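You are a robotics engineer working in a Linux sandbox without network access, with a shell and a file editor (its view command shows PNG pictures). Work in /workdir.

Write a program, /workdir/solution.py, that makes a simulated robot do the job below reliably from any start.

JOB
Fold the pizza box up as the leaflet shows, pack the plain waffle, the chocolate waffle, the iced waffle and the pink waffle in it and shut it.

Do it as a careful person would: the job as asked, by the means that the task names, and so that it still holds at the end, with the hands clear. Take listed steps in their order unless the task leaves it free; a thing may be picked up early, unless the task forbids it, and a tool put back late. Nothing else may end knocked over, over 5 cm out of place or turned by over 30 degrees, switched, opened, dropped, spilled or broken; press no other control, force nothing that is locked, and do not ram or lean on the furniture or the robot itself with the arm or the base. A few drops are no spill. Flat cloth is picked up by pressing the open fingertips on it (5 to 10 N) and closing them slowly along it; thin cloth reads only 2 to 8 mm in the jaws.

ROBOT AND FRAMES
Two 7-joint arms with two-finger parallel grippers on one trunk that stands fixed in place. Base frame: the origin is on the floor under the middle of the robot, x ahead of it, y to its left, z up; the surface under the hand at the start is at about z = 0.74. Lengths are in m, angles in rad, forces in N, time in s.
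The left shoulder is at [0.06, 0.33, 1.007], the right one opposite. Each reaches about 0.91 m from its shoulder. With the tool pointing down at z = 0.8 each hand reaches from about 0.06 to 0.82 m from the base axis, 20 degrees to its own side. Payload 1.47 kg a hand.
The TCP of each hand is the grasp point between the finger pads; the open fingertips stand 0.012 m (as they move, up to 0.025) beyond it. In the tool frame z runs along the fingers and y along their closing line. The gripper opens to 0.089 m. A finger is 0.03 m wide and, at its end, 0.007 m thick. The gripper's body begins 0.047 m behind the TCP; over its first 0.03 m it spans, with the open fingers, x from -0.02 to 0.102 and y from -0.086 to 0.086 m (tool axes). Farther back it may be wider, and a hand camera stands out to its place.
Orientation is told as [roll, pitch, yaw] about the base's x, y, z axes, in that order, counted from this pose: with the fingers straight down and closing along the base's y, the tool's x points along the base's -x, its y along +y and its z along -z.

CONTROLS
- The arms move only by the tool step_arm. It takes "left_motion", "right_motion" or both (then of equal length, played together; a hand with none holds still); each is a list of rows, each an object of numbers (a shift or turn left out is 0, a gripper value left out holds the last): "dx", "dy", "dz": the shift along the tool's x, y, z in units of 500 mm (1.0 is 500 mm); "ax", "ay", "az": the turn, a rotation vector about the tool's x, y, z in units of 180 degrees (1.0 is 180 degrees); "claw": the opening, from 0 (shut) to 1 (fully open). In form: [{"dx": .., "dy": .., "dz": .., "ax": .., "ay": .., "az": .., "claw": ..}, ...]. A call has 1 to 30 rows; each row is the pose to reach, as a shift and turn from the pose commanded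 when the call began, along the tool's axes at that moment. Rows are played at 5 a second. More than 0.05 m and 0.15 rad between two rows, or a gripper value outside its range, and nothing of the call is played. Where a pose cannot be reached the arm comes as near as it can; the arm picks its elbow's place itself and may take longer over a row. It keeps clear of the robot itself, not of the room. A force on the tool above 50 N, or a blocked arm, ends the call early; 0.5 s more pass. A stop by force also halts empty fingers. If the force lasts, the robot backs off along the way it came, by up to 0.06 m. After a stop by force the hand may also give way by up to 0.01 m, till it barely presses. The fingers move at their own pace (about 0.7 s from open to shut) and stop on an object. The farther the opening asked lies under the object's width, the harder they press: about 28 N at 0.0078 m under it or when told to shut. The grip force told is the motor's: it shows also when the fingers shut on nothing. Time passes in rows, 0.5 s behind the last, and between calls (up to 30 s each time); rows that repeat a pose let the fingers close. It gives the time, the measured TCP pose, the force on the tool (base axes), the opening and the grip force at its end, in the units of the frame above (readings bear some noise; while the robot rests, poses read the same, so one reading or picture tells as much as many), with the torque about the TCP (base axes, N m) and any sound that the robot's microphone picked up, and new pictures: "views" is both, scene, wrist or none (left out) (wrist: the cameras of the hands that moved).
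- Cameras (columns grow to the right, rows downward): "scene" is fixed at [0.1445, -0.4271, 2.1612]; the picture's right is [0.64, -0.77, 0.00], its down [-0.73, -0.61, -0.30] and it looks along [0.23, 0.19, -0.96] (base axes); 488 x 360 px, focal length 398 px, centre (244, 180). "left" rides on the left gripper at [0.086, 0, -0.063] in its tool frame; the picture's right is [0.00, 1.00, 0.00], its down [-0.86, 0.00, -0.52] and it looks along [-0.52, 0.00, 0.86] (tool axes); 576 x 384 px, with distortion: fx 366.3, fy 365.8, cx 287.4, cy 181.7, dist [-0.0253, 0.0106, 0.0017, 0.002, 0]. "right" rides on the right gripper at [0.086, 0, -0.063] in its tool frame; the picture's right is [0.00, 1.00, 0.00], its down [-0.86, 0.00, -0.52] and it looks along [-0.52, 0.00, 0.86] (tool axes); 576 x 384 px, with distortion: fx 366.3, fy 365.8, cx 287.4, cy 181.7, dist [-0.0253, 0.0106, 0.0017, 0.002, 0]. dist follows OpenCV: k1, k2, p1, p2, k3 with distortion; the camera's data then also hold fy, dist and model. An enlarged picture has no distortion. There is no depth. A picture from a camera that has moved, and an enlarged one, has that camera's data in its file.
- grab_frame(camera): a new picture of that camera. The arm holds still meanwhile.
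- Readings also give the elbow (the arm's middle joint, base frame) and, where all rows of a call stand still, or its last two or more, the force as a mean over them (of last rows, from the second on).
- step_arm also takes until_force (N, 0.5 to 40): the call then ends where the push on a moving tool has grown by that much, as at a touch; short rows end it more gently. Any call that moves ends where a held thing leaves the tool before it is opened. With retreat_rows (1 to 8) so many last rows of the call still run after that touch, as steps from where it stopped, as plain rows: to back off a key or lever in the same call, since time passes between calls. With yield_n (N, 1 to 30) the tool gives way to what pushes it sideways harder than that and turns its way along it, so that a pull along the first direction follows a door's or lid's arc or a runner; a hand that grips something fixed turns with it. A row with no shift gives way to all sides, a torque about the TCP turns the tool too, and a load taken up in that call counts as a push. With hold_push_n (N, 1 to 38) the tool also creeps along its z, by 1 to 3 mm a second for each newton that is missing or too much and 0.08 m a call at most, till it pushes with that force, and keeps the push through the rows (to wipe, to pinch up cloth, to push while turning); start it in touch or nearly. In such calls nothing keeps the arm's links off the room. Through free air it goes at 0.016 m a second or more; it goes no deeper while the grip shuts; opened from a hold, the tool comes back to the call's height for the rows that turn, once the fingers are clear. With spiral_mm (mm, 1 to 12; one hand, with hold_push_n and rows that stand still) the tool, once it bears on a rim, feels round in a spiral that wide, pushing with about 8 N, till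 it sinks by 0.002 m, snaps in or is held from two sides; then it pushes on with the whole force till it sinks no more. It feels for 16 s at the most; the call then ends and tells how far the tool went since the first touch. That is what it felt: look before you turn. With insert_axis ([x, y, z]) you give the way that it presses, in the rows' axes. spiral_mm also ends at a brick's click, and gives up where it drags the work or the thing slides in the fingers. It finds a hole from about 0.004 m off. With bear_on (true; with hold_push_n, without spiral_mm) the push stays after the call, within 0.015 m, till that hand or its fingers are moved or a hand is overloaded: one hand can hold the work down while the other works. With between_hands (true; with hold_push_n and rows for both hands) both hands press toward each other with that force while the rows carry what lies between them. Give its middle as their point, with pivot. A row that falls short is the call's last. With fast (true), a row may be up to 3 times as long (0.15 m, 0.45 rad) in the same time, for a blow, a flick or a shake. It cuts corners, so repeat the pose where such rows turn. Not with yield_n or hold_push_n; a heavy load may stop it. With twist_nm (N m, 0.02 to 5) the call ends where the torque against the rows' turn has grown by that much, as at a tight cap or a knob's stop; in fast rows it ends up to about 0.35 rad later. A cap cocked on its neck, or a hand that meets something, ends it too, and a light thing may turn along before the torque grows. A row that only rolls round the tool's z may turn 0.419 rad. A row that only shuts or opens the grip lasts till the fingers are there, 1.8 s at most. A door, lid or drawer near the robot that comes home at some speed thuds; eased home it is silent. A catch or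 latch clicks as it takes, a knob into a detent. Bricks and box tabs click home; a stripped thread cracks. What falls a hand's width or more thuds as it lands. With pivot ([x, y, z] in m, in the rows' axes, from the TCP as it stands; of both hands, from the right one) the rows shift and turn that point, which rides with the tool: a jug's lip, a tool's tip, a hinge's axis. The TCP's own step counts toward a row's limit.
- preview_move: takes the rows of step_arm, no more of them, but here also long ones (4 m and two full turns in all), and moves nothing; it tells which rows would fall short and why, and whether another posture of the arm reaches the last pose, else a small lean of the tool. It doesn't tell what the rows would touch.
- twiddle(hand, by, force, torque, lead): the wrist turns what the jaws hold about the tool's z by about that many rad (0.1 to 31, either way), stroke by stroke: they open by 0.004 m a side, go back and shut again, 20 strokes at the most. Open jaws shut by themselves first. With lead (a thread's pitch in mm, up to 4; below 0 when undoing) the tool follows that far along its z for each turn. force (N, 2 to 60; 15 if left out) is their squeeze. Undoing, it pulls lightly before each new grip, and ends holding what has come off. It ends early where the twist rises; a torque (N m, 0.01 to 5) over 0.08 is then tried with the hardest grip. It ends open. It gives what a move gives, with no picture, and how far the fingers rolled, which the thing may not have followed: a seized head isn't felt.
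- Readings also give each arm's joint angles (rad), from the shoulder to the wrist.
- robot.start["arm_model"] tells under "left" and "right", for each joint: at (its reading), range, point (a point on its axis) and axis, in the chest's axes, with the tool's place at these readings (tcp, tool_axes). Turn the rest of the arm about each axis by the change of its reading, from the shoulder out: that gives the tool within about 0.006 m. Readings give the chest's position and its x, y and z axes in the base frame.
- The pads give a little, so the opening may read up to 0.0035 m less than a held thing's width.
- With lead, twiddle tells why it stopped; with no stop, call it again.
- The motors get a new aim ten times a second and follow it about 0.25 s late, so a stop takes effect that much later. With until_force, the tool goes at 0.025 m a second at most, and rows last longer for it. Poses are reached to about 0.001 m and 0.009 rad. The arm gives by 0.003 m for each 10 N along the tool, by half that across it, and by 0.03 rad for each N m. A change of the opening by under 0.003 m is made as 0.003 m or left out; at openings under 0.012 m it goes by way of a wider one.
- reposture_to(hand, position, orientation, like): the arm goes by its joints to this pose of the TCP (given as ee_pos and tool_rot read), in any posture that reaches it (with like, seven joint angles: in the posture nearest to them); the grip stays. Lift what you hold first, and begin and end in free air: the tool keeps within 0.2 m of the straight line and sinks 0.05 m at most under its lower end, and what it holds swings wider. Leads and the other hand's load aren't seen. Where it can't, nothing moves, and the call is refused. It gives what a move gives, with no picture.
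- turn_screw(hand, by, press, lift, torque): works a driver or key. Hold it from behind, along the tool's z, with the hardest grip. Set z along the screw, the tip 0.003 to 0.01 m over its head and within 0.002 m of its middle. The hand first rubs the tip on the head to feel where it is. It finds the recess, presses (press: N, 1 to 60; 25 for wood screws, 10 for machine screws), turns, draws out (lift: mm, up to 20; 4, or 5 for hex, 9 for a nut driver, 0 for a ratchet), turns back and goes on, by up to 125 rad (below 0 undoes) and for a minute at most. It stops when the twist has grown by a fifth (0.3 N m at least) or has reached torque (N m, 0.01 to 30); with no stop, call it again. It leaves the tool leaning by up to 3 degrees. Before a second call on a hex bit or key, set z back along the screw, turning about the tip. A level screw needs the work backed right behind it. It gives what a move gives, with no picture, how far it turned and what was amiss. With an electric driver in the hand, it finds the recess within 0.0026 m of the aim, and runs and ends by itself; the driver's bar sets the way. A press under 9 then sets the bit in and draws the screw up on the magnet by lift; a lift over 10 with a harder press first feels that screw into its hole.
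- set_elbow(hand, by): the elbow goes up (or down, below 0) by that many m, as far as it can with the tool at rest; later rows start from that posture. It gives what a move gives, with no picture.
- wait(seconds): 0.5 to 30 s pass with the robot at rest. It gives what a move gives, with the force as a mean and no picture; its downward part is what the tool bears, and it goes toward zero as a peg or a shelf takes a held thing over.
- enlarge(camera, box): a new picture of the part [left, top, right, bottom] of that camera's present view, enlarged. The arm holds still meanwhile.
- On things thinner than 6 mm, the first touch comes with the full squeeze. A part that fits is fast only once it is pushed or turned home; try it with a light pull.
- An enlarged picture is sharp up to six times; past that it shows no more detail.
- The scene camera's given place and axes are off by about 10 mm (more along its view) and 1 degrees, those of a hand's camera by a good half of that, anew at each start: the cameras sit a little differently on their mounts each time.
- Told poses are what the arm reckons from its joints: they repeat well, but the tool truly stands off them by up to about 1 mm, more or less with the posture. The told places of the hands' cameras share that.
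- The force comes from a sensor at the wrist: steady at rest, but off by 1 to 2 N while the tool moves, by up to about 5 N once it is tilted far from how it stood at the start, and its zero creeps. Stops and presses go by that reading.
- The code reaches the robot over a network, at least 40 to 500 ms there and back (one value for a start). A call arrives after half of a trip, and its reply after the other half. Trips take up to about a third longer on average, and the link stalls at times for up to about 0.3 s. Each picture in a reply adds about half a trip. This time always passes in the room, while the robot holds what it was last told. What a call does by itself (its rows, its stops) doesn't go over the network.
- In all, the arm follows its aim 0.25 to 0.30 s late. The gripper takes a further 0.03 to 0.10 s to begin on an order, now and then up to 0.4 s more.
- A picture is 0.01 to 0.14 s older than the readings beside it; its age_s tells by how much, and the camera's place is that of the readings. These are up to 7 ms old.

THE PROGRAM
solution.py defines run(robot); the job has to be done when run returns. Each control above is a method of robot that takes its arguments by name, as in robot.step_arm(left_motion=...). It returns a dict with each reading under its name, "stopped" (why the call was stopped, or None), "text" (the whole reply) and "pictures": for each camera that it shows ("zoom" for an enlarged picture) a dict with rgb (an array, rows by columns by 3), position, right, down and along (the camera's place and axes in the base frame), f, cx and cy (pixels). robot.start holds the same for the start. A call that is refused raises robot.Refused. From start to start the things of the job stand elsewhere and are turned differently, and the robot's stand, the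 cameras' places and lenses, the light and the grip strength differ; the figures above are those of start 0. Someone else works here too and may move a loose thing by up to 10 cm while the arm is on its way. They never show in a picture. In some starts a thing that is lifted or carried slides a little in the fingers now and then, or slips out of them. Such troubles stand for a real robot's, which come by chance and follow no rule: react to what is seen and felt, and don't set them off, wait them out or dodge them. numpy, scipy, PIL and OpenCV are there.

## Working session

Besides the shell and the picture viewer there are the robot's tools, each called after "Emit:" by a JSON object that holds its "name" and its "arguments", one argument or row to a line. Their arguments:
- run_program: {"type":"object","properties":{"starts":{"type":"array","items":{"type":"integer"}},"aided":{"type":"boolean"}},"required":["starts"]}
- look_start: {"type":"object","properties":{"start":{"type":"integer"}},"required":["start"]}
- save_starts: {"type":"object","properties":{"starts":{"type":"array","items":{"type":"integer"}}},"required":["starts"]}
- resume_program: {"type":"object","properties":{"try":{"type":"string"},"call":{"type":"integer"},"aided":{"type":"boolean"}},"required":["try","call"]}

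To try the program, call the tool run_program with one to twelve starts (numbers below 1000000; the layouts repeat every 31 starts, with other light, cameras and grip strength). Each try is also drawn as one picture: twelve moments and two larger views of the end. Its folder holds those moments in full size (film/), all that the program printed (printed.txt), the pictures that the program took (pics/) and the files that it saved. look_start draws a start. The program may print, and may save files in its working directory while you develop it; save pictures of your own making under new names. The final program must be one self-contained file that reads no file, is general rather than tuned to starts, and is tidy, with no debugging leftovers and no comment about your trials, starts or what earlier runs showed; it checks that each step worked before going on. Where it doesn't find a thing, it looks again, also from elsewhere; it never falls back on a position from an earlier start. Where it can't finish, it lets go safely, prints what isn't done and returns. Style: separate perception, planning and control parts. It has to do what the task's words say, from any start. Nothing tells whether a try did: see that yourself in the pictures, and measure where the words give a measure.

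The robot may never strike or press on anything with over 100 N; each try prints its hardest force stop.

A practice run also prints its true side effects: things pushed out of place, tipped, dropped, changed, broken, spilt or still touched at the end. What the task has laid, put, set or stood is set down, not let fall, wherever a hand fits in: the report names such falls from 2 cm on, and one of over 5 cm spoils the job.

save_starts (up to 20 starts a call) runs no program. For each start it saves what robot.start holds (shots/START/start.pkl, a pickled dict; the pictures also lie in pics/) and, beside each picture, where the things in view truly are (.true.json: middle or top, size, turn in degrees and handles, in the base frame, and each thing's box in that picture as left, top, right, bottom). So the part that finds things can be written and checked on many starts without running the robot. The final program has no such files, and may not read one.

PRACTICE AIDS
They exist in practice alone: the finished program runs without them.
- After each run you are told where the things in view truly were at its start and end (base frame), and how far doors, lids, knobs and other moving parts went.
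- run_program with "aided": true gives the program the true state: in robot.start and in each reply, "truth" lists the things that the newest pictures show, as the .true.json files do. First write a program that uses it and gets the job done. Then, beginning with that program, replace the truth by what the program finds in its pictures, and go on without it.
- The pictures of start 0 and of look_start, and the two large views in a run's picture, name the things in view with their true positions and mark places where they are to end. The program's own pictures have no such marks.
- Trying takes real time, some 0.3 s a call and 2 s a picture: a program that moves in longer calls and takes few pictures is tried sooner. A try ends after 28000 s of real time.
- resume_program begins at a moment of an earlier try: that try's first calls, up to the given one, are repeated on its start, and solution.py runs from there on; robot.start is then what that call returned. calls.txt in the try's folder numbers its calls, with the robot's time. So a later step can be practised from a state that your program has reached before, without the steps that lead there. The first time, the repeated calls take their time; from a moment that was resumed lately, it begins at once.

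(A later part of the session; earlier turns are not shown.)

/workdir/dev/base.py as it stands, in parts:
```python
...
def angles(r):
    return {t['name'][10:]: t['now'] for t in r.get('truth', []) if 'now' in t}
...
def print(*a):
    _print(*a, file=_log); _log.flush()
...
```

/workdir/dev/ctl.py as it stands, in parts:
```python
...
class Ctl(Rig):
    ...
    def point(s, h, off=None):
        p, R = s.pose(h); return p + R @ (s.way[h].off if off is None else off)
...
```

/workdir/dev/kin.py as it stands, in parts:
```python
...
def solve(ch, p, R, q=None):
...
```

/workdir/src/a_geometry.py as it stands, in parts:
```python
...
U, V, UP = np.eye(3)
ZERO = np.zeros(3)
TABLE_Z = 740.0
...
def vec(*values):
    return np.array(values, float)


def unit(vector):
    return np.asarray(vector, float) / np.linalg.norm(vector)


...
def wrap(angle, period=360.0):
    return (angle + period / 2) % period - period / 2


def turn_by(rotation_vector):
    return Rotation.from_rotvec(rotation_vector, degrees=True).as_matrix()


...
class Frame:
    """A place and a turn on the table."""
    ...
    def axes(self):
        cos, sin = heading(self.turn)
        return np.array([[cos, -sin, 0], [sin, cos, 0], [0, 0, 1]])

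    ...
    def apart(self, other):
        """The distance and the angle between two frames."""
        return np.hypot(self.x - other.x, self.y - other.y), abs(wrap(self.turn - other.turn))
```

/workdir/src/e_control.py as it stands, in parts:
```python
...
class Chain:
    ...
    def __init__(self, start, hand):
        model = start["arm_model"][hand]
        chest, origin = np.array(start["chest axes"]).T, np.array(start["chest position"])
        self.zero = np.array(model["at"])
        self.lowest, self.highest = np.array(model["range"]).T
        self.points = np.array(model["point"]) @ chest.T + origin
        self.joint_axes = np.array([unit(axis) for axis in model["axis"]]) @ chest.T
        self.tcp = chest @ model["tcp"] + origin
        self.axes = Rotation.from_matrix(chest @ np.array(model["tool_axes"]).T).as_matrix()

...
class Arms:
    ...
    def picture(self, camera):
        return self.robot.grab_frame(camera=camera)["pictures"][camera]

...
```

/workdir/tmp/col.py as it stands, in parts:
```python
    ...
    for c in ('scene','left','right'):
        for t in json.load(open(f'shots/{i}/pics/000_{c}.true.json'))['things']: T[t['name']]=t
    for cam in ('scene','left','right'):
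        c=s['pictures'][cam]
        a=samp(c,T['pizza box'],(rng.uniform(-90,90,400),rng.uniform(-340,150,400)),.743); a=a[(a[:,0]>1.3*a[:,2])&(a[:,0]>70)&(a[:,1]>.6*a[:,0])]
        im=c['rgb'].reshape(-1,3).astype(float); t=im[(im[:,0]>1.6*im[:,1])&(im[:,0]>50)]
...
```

View /workdir/tmp/a.png

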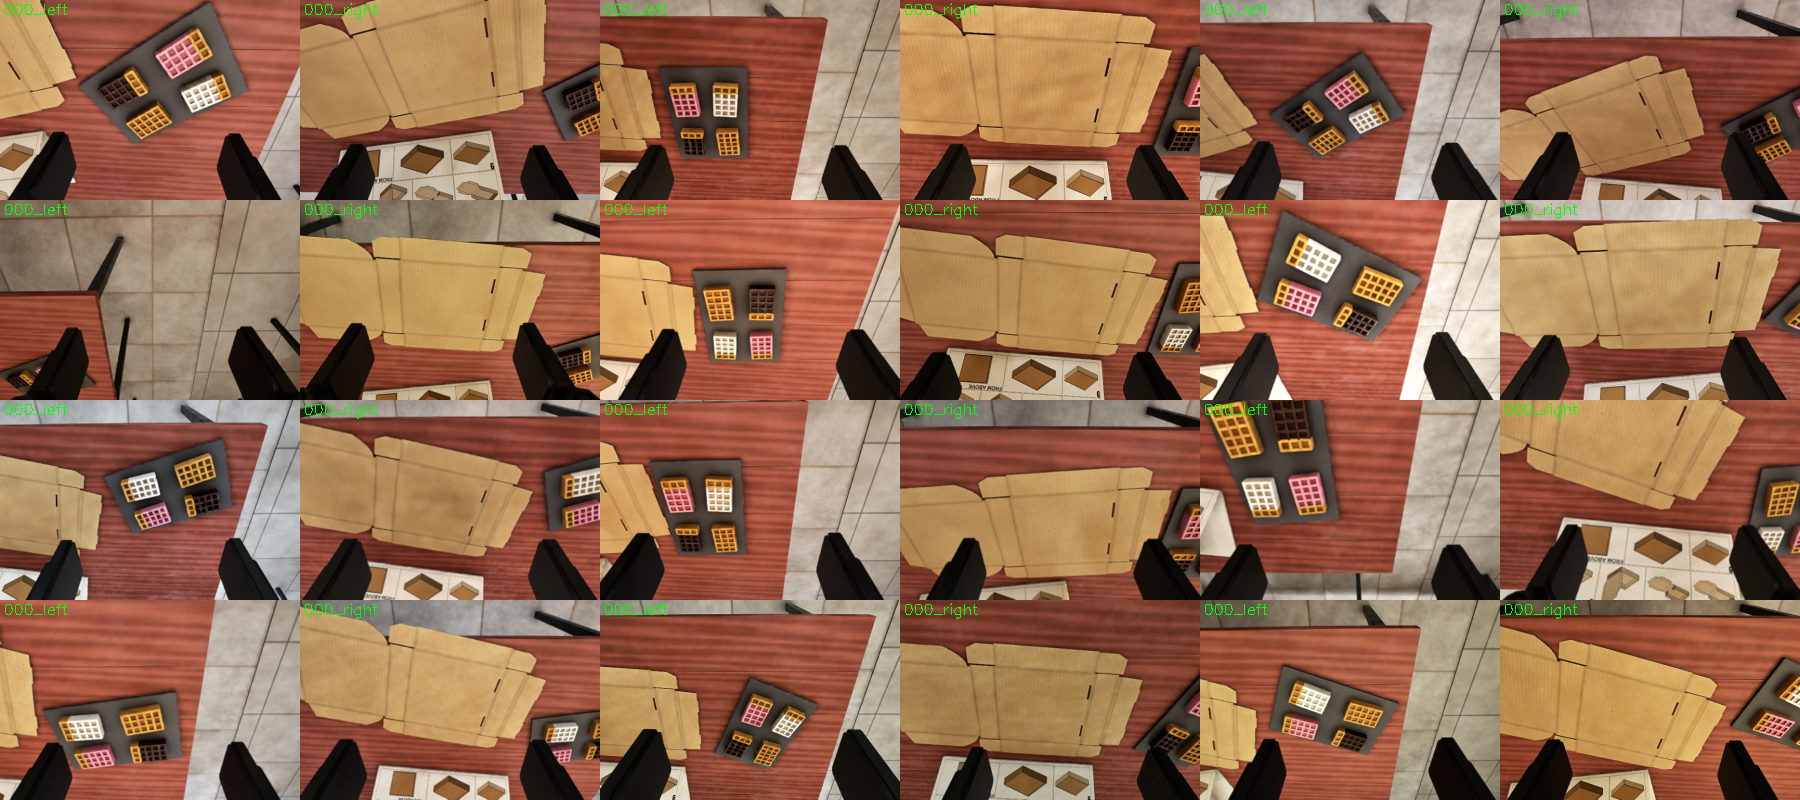

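```bash
cd /workdir && cat > src/b_model.py <<'E'
# The blank, as it lies flat: creases and cut edges.
CARD = 3.0
HALF_WIDTH, HALF_LENGTH, WALL = 101.5, 106.6, 48.2
EAR_CREASE = 103.0
WALL_TOP, INNER_WALL = 6.7, 44.6
LID_HALF_WIDTH, LID_LENGTH, WING = 97.2, 202.8, 38.0
INNER_CREASE = HALF_LENGTH + WALL + WALL_TOP
LID_CREASE = -HALF_LENGTH - WALL
FLAP_CREASE = LID_CREASE - LID_LENGTH


@dataclass(frozen=True)
class Panel:
    """A piece of the blank: what it hangs on, a point of that crease, the way out from it, its outline."""
    parent: str
    crease: tuple
    outward: np.ndarray
    outline: list


def _panels():
    def mirrored(half):
        return half + [(-u, v) for u, v in reversed(half)]

    def strip(half_width, start, end):
        return mirrored([(half_width, start), (half_width, end)])

    inner_end = INNER_CREASE + INNER_WALL
    panels = {
        "base": Panel("", (0, 0), V, strip(HALF_WIDTH, -HALF_LENGTH, HALF_LENGTH)),
        "front wall": Panel("base", (0, HALF_LENGTH), V, strip(HALF_WIDTH, HALF_LENGTH, HALF_LENGTH + WALL)),
        "wall top": Panel("front wall", (0, HALF_LENGTH + WALL), V, strip(97.5, HALF_LENGTH + WALL, INNER_CREASE)),
        "inner wall": Panel("wall top", (0, INNER_CREASE), V, mirrored(
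            [(97.5, INNER_CREASE), (94.5, inner_end), (73, inner_end), (70, inner_end + 3), (41, inner_end + 3), (38, inner_end)])),
        "back wall": Panel("base", (0, -HALF_LENGTH), -V, strip(HALF_WIDTH, LID_CREASE, -HALF_LENGTH)),
        "lid": Panel("back wall", (0, LID_CREASE), -V, strip(LID_HALF_WIDTH, FLAP_CREASE, LID_CREASE)),
        "flap": Panel("lid", (0, FLAP_CREASE), -V, mirrored([(92, FLAP_CREASE), (80, FLAP_CREASE - 39)])),
    }
    rim = HALF_WIDTH + WALL
    for name, s in (("far", 1), ("near", -1)):
        def sided(outline):
            return [(s * u, v) for u, v in outline]

        panels[name + " side"] = Panel("base", (s * HALF_WIDTH, 0), s * U, sided(
            [(HALF_WIDTH, -EAR_CREASE), (rim, -EAR_CREASE), (rim, EAR_CREASE), (HALF_WIDTH, EAR_CREASE)]))
        for end, t, tip in ((" front ear", 1, 161.6), (" back ear", -1, 157.4)):
            panels[name + end] = Panel(name + " side", (0, t * EAR_CREASE), t * V, sided(
                [(103, t * EAR_CREASE), (148, t * EAR_CREASE), (148, t * (tip - 20)), (138, t * tip), (103, t * tip)]))
        panels[name + " wing"] = Panel("lid", (s * LID_HALF_WIDTH, 0), s * U, sided(
            [(LID_HALF_WIDTH, -160), (109, -165), (119, -176), (LID_HALF_WIDTH + WING, -205),
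             (LID_HALF_WIDTH + WING, -336), (LID_HALF_WIDTH, -350)]))
    return panels


PANELS = _panels()


def placements(folds):
    """Each panel's turn and shift from its flat place, for the given crease angles."""
    placed = {"": (np.eye(3), ZERO)}
    for name, panel in PANELS.items():
        turn, shift = placed[panel.parent]
        if folds.get(name):
            pivot = vec(*panel.crease, CARD / 2)
            own = turn_by(np.cross(panel.outward, UP) * folds[name])
            turn, shift = turn @ own, turn @ (pivot - own @ pivot) + shift
        placed[name] = turn, shift
    return placed


def at_height(outline, height):
    return np.column_stack([np.asarray(outline, float), np.full(len(outline), float(height))])


def faces(folds):
    """Both faces of every panel, as polygons in the box's frame."""
    placed = placements(folds)
    return [at_height(panel.outline, z) @ placed[name][0].T + placed[name][1] for name, panel in PANELS.items() for z in (0, CARD)]


def along_outline(outline, spacing):
    """Points along a polygon, clear of its corners, and the direction at each."""
    points, directions = [], []
    for start, end in zip(np.array(outline, float), np.roll(outline, -1, axis=0)):
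        count = int(np.linalg.norm(end - start) // spacing)
        points += [start + (end - start) * (k + 0.5) / count for k in range(count)]
        directions += [unit(end - start)] * count
    return np.array(points), np.array(directions)


E
cat > src/c_perception.py <<'E'
# ====================================================================== perception

class View:
    """A picture and its camera. `mounts` holds each camera's mounting error: a shift and a turn in its own axes."""

    def __init__(self, camera, picture, mounts):
        self.camera, self.mounts = camera, mounts
        self.rgb = np.asarray(picture["rgb"], np.float32)
        self.told_place = np.array(picture["position"]) * 1000
        self.told_axes = Rotation.from_matrix(np.column_stack([picture[key] for key in ("right", "down", "along")])).as_matrix()
        self.focal = vec(picture["f"], picture.get("fy", picture["f"]))
        self.centre = vec(picture["cx"], picture["cy"]) - 0.5
        self.lens = picture.get("dist", np.zeros(5))
        red, green, blue = np.moveaxis(cv2.GaussianBlur(self.rgb, (0, 0), 0.8) + 1, 2, 0)
        self.wood = (green < 0.62 * red) & (green > 0.25 * red) & (blue > 0.55 * green) & (blue < green) & (red > 40)
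        self.card = (green > 0.63 * red) & (green < 0.93 * red) & (blue > 0.42 * green) & (blue < 0.76 * green) & (red > 55)
        self.dark = np.maximum(red, green) < 55

    @property
    def place(self):
        return self.told_place + self.told_axes @ self.mounts[self.camera][:3]

    def project(self, points, mount=None):
        """The pixels of points in the robot's frame; far outside the picture for those out of sight."""
        mount = self.mounts[self.camera] if mount is None else mount
        seen = ((points - self.told_place) @ self.told_axes - mount[:3]) @ turn_by(mount[3:])
        depth = np.maximum(seen[..., 2], 1.0)
        x, y = np.clip(seen[..., 0] / depth, -3, 3), np.clip(seen[..., 1] / depth, -3, 3)
        k1, k2, p1, p2, k3 = self.lens
        square = np.minimum(x * x + y * y, 1.5)
        radial = 1 + square * (k1 + square * (k2 + square * k3))
        bent = np.stack([x * radial + 2 * p1 * x * y + p2 * (square + 2 * x * x),
                         y * radial + 2 * p2 * x * y + p1 * (square + 2 * y * y)], axis=-1)
        return bent * self.focal + self.centre

    def inside(self, pixels, margin=0):
        size = vec(*self.rgb.shape[1::-1])
        return np.all((pixels >= margin) & (pixels <= size - 1 - margin), axis=-1)

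    @staticmethod
    def sample(image, pixels):
        """The image's values at an array of pixels (rows, columns, 2); zero outside."""
        return cv2.remap(image.astype(np.float32), pixels.astype(np.float32), None, cv2.INTER_LINEAR)

    def silhouette(self, polygons):
        mask = np.zeros(self.rgb.shape[:2], np.uint8)
        for polygon in polygons:
            cv2.fillPoly(mask, [np.round(self.project(polygon) * 16).astype(np.int32)], 1, shift=4)
        return mask

    def cardness(self):
        """A mix of the colours that is zero on the wood and on grey, and grows with the share of card."""
        wood = np.median(self.rgb[self.wood], axis=0) if self.wood.sum() > 200 else vec(1, 0.49, 0.37)
        weights = np.cross(wood, np.ones(3))
        return self.rgb @ (weights / weights[1]).astype(np.float32)


@dataclass(frozen=True)
class Grid:
    """Square cells on a level plane: rows along x, columns along y."""
    x: float
    y: float
    rows: int
    columns: int
    cell: float

    @classmethod
    def around(cls, point, reach, cell):
        count = int(2 * reach / cell) + 1
        return cls(point[0] - reach, point[1] - reach, count, count, cell)

    def points(self, height=0.0):
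        rows, columns = np.mgrid[:self.rows, :self.columns]
        return np.dstack([self.x + rows * self.cell, self.y + columns * self.cell, np.full(rows.shape, TABLE_Z + height)])

    def index(self, points):
        return (points[..., :2] - (self.x, self.y)) / self.cell

    def lookup(self, image, points):
        rows, columns = np.moveaxis(np.round(self.index(points)).astype(int), -1, 0)
        return image[np.clip(rows, 0, self.rows - 1), np.clip(columns, 0, self.columns - 1)]

    def mask(self, polygons):
        mask = np.zeros((self.rows, self.columns), np.uint8)
        for polygon in polygons:
            cv2.fillPoly(mask, [np.round(self.index(polygon)[:, ::-1] * 16).astype(np.int32)], 1, shift=4)
        return mask


TABLE_GRID = Grid(100.0, -950.0, 276, 426, 4.0)


def best_match(grid, evidence, pattern, reach, turns):
    """The frame in which `pattern(grid, frame)` agrees best with the evidence, and the share that agrees."""
    stamp_grid = Grid.around(ZERO, round(reach / grid.cell) * grid.cell, grid.cell)
    best = (-np.inf, None)
    for turn in turns:
        stamp = pattern(stamp_grid, Frame(0, 0, turn)).astype(np.float32)
        score = cv2.filter2D(evidence.astype(np.float32), -1, stamp, borderType=cv2.BORDER_CONSTANT) / stamp.clip(0).sum()
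        row, column = np.unravel_index(np.argmax(score), score.shape)
        if score[row, column] > best[0]:
            best = (score[row, column], Frame(grid.x + row * grid.cell, grid.y + column * grid.cell, turn))
    return best[1], best[0]


def search_box(views, folds, turns):
    """Roughly where the box is, from the patch that it covers on the table."""
    evidence = np.zeros((TABLE_GRID.rows, TABLE_GRID.columns), np.float32)
    for view in views:
        pixels = view.project(TABLE_GRID.points())
        evidence += view.sample(view.card, pixels) - view.sample(view.wood, pixels)
    polygons = faces(folds)

    def pattern(grid, frame):
        mask = grid.mask([frame.outer(polygon) for polygon in polygons])
        return 1.7 * mask - 0.7 * ndimage.binary_dilation(mask, iterations=10)

    return best_match(TABLE_GRID, np.clip(evidence, -1, 1), pattern, 460, turns)


class Rim:
    """Points of the box's outline in one view, and where the picture shows them."""
    SAMPLES = {name: along_outline(panel.outline, 5.0) for name, panel in PANELS.items()}

    def __init__(self, view, frame, folds, search):
        self.view = view
        placed = placements(folds)
        mask = view.silhouette([frame.outer(polygon) for polygon in faces(folds)])
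        found = [self._outer_points(name, frame, placed[name], mask, side) for name in PANELS for side in (1, -1)]
        self.names, self.flat, pixels, self.normals = (np.concatenate(part) for part in zip(*found))
        self.expected = self.names
        shift, clear = self._edges(pixels, search) if len(pixels) else (np.zeros(0), np.zeros(0, bool))
        self.targets = (pixels + self.normals * shift[:, None])[clear]
        self.names, self.flat, self.normals = self.names[clear], self.flat[clear], self.normals[clear]

    def _outer_points(self, name, frame, placement, mask, side):
        def shown(flat):
            return self.view.project(frame.outer(flat @ placement[0].T + placement[1]))

        points, directions = self.SAMPLES[name]
        under, over = at_height(points, 0), at_height(points, CARD)
        tangents = shown(at_height(points + directions, CARD)) - shown(over)
        normals = side * tangents[:, ::-1] * (1, -1) / (np.linalg.norm(tangents, axis=1, keepdims=True) + 1e-9)
        flat = np.where((((shown(over) - shown(under)) * normals).sum(axis=1) > 0)[:, None], over, under)
        pixels = shown(flat)
        covered = self.view.sample(mask, pixels[:, None] + normals[:, None] * vec(-3, 1.8, 5)[:, None])
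        keep = (covered[:, 0] > 0.9) & (covered[:, 1] < 0.4) & (covered[:, 2] < 0.1) & self.view.inside(pixels, 8)
        return np.full(keep.sum(), name, object), flat[keep], pixels[keep], normals[keep]

    def _edges(self, pixels, search):
        """How far along each normal the card ends, and whether that edge is clear to see."""
        view, gap = self.view, 6
        offsets = np.arange(-search - gap / 2, search + gap / 2 + 0.1, 0.5)
        path = pixels[:, None] + self.normals[:, None] * offsets[:, None]
        level = view.sample(view.cardness(), path)
        card = view.sample(view.card, path)
        backdrop = view.sample(~view.card & ~view.dark, path)
        inner, outer = level[:, :-2 * gap], level[:, 2 * gap:]
        clear = (card[:, :-2 * gap] > 0.5) & (backdrop[:, 2 * gap:] > 0.5) & (inner > 1.8 * outer)
        slope = level[:, gap - 2:-gap - 2] - level[:, gap + 2:2 - gap]
        best = np.argmax(slope * clear * (1 - 0.3 * np.abs(offsets[gap:-gap]) / search), axis=1)
        rows = np.arange(len(pixels))
        window = level[rows[:, None], best[:, None] + np.arange(2 * gap + 1)]
        share = np.clip((window - window[:, -1:]) / np.maximum(window[:, :1] - window[:, -1:], 1e-3), 0, 1)
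        return offsets[best] + 0.5 * (share.sum(axis=1) - 0.5), clear[rows, best]

    def misses(self, frame, placed, mount):
        points = np.empty_like(self.flat)
        for name in set(self.names):
            own = self.names == name
            points[own] = self.flat[own] @ placed[name][0].T + placed[name][1]
        return ((self.view.project(frame.outer(points), mount) - self.targets) * self.normals).sum(axis=1)


@dataclass(frozen=True)
class Sighting:
    """Where the box stands, how it is folded, and how well that fits the pictures."""
    frame: Frame
    folds: dict
    agreement: float
    doubt: float


def fit_box(views, frame, folds, loose=(), cameras=(), searches=(14, 7, 3, 2)):
    """Fits the box's outline to the views: its frame, the `loose` creases and the mounts of `cameras`."""
    mounts, expected = views[0].mounts, dict(folds)
    spread = np.r_[50, 50, 10, np.full(len(loose), 8.0), np.tile(vec(6, 6, 8, 0.7, 0.7, 0.7), len(cameras))]
    prior = np.r_[frame.x, frame.y, frame.turn, [expected.get(name, 0.0) for name in loose], np.zeros(6 * len(cameras))]
    values = np.r_[prior[:3 + len(loose)], np.ravel([mounts[camera] for camera in cameras])]

    def unpack(values):
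        own = dict(zip(cameras, values[3 + len(loose):].reshape(-1, 6)))
        return Frame(*values[:3]), {**expected, **dict(zip(loose, values[3:]))}, {**mounts, **own}

    def misses(values):
        frame, folds, trial = unpack(values)
        placed = placements(folds)
        return np.concatenate([rim.misses(frame, placed, trial[rim.view.camera]) for rim in rims])

    for search in searches:
        frame, folds, _ = unpack(values)
        rims = [Rim(view, frame, folds, search) for view in views]
        for _ in range(4):
            miss = misses(values)
            slopes = np.column_stack([(misses(values + step) - miss) * 1e3 for step in np.diag(spread * 1e-3)])
            weights = 0.25 / (1 + (miss / (0.25 * search)) ** 2) ** 2
            normal = slopes.T @ (slopes * weights[:, None]) + np.eye(len(values))
            values = values - spread * np.linalg.solve(normal, slopes.T @ (weights * miss) + (values - prior) / spread)
        mounts.update(unpack(values)[2])
    doubt = np.sqrt(np.diag(np.linalg.inv(normal))[:3]) * spread[:3] * (1, 1, 3.0)
    agreement = (np.abs(misses(values)) < 1.2).sum() / max(1, sum(len(rim.expected) for rim in rims))
    return Sighting(*unpack(values)[:2], agreement, doubt.max())


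E
cat > tmp/lib.py <<'E'
import pickle,glob,json,time,sys
for f in sorted(glob.glob('/workdir/src/[a-f]_*.py')): exec(compile(open(f).read(),f,'exec'))
np.set_printoptions(precision=2,suppress=True,linewidth=200)
def draw(view,s,scale=2,search=3):
    im=cv2.resize(view.rgb[:,:,::-1].astype('u1'),None,fx=scale,fy=scale,interpolation=cv2.INTER_CUBIC)
    for p in faces(s.folds): cv2.polylines(im,[np.round(((view.project(s.frame.outer(p))+.5)*scale-.5)*16).astype('i4')],True,(255,120,0),1,cv2.LINE_AA,4)
    r=Rim(view,s.frame,s.folds,search)
    for t in r.targets: cv2.circle(im,tuple(np.round((t+.5)*scale-.5).astype(int)),1,(0,255,0),-1)
    return im
E
cat > tmp/f1.py <<'E'
exec(open('tmp/lib.py').read())
for st in (34,37,40):
    S=pickle.load(open(f'runs/062_start{st}/shots.pkl','rb')); M={c:np.zeros(6) for c in ('left','right','scene')}
    vs=[View(s[1],s[2],M) for s in S]; t=time.time()
    fr,sc=search_box(vs[:5],{},range(-180,180,4)); print(fr,sc,time.time()-t)
    s=fit_box(vs,fr,{},cameras=('left','right','scene'),searches=(16,10,5,3,2)); print(s,M,time.time()-t)
    for v in vs:
        r=Rim(v,s.frame,{},2); m=r.misses(s.frame,placements({}),None); print(v.camera,len(r.expected),len(m),np.round([np.mean(m),np.std(m)],2) if len(m) else '')
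    if st==37: cv2.imwrite('tmp/a.png',np.vstack([draw(vs[3],s),draw(vs[-1],s)]))
E
python3 tmp/f1.py
```

```text
Frame(x=np.float64(636.0), y=np.float64(-314.0), turn=20) 1.1989865 1.2508018016815186
Sighting(frame=Frame(x=np.float64(636.4970029224512), y=np.float64(-311.0491196103569), turn=np.float64(19.81808931781938)), folds={}, agreement=np.float64(0.8452929558920342), doubt=np.float64(0.3677921665269753)) {'left': array([ 1.49,  0.28, 12.46, -0.26,  0.19, -0.63]), 'right': array([-2.06, -5.71,  5.5 , -0.29, -0.18, -0.3 ]), 'scene': array([ 1.73,  1.11,  9.07, -0.59,  0.29, -0.29])} 3.0165622234344482
left 46 46 [-0.59  0.78]
right 150 149 [-0.5   0.63]
left 86 86 [0.02 0.95]
right 323 294 [-0.19  0.67]
scene 327 327 [-0.13  0.28]
left 275 253 [-0.38  0.58]
left 314 304 [-0.19  0.53]
Frame(x=np.float64(656.0), y=np.float64(-258.0), turn=-4) 1.2309437 1.2631027698516846
Sighting(frame=Frame(x=np.float64(655.0821769653226), y=np.float64(-243.54653545542803), turn=np.float64(-3.3028334138984445)), folds={}, agreement=np.float64(0.8961640211640212), doubt=np.float64(0.43582599990309956)) {'left': array([ 1.71, -4.07,  7.11, -0.14, -0.51,  0.05]), 'right': array([-1.58, -2.97, -4.03,  0.01, -0.9 , -0.34]), 'scene': array([ -4.33,   4.91, -18.63,  -0.68,  -0.7 ,   0.32])} 3.041508436203003
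left 54 54 [-0.2  0.5]
right 166 165 [-0.43  0.59]
left 120 120 [-0.07  0.33]
right 337 308 [-0.11  0.55]
scene 326 326 [0.16 0.3 ]
left 205 204 [-0.28  0.55]
left 308 291 [-0.23  0.56]
Frame(x=np.float64(620.0), y=np.float64(-250.0), turn=4) 1.2330904 1.236523151397705
Sighting(frame=Frame(x=np.float64(607.5433488727679), y=np.float64(-250.4678673589334), turn=np.float64(4.797297868894337)), folds={}, agreement=np.float64(0.8521739130434782), doubt=np.float64(0.4303700786509731)) {'left': array([ 4.81, -4.68,  7.52,  0.05, -0.29,  0.05]), 'right': array([ 1.62,  4.74, -0.67, -0.39, -0.01,  0.47]), 'scene': array([ 2.09,  2.69,  0.14, -0.05,  0.59, -0.67])} 2.9910285472869873
left 63 63 [-0.27  0.4 ]
right 173 172 [-0.47  0.61]
left 96 96 [0.06 0.52]
right 333 288 [-0.28  0.85]
scene 328 328 [-0.16  0.37]
left 208 204 [-0.3   0.85]
left 291 287 [-0.34  0.55]
```

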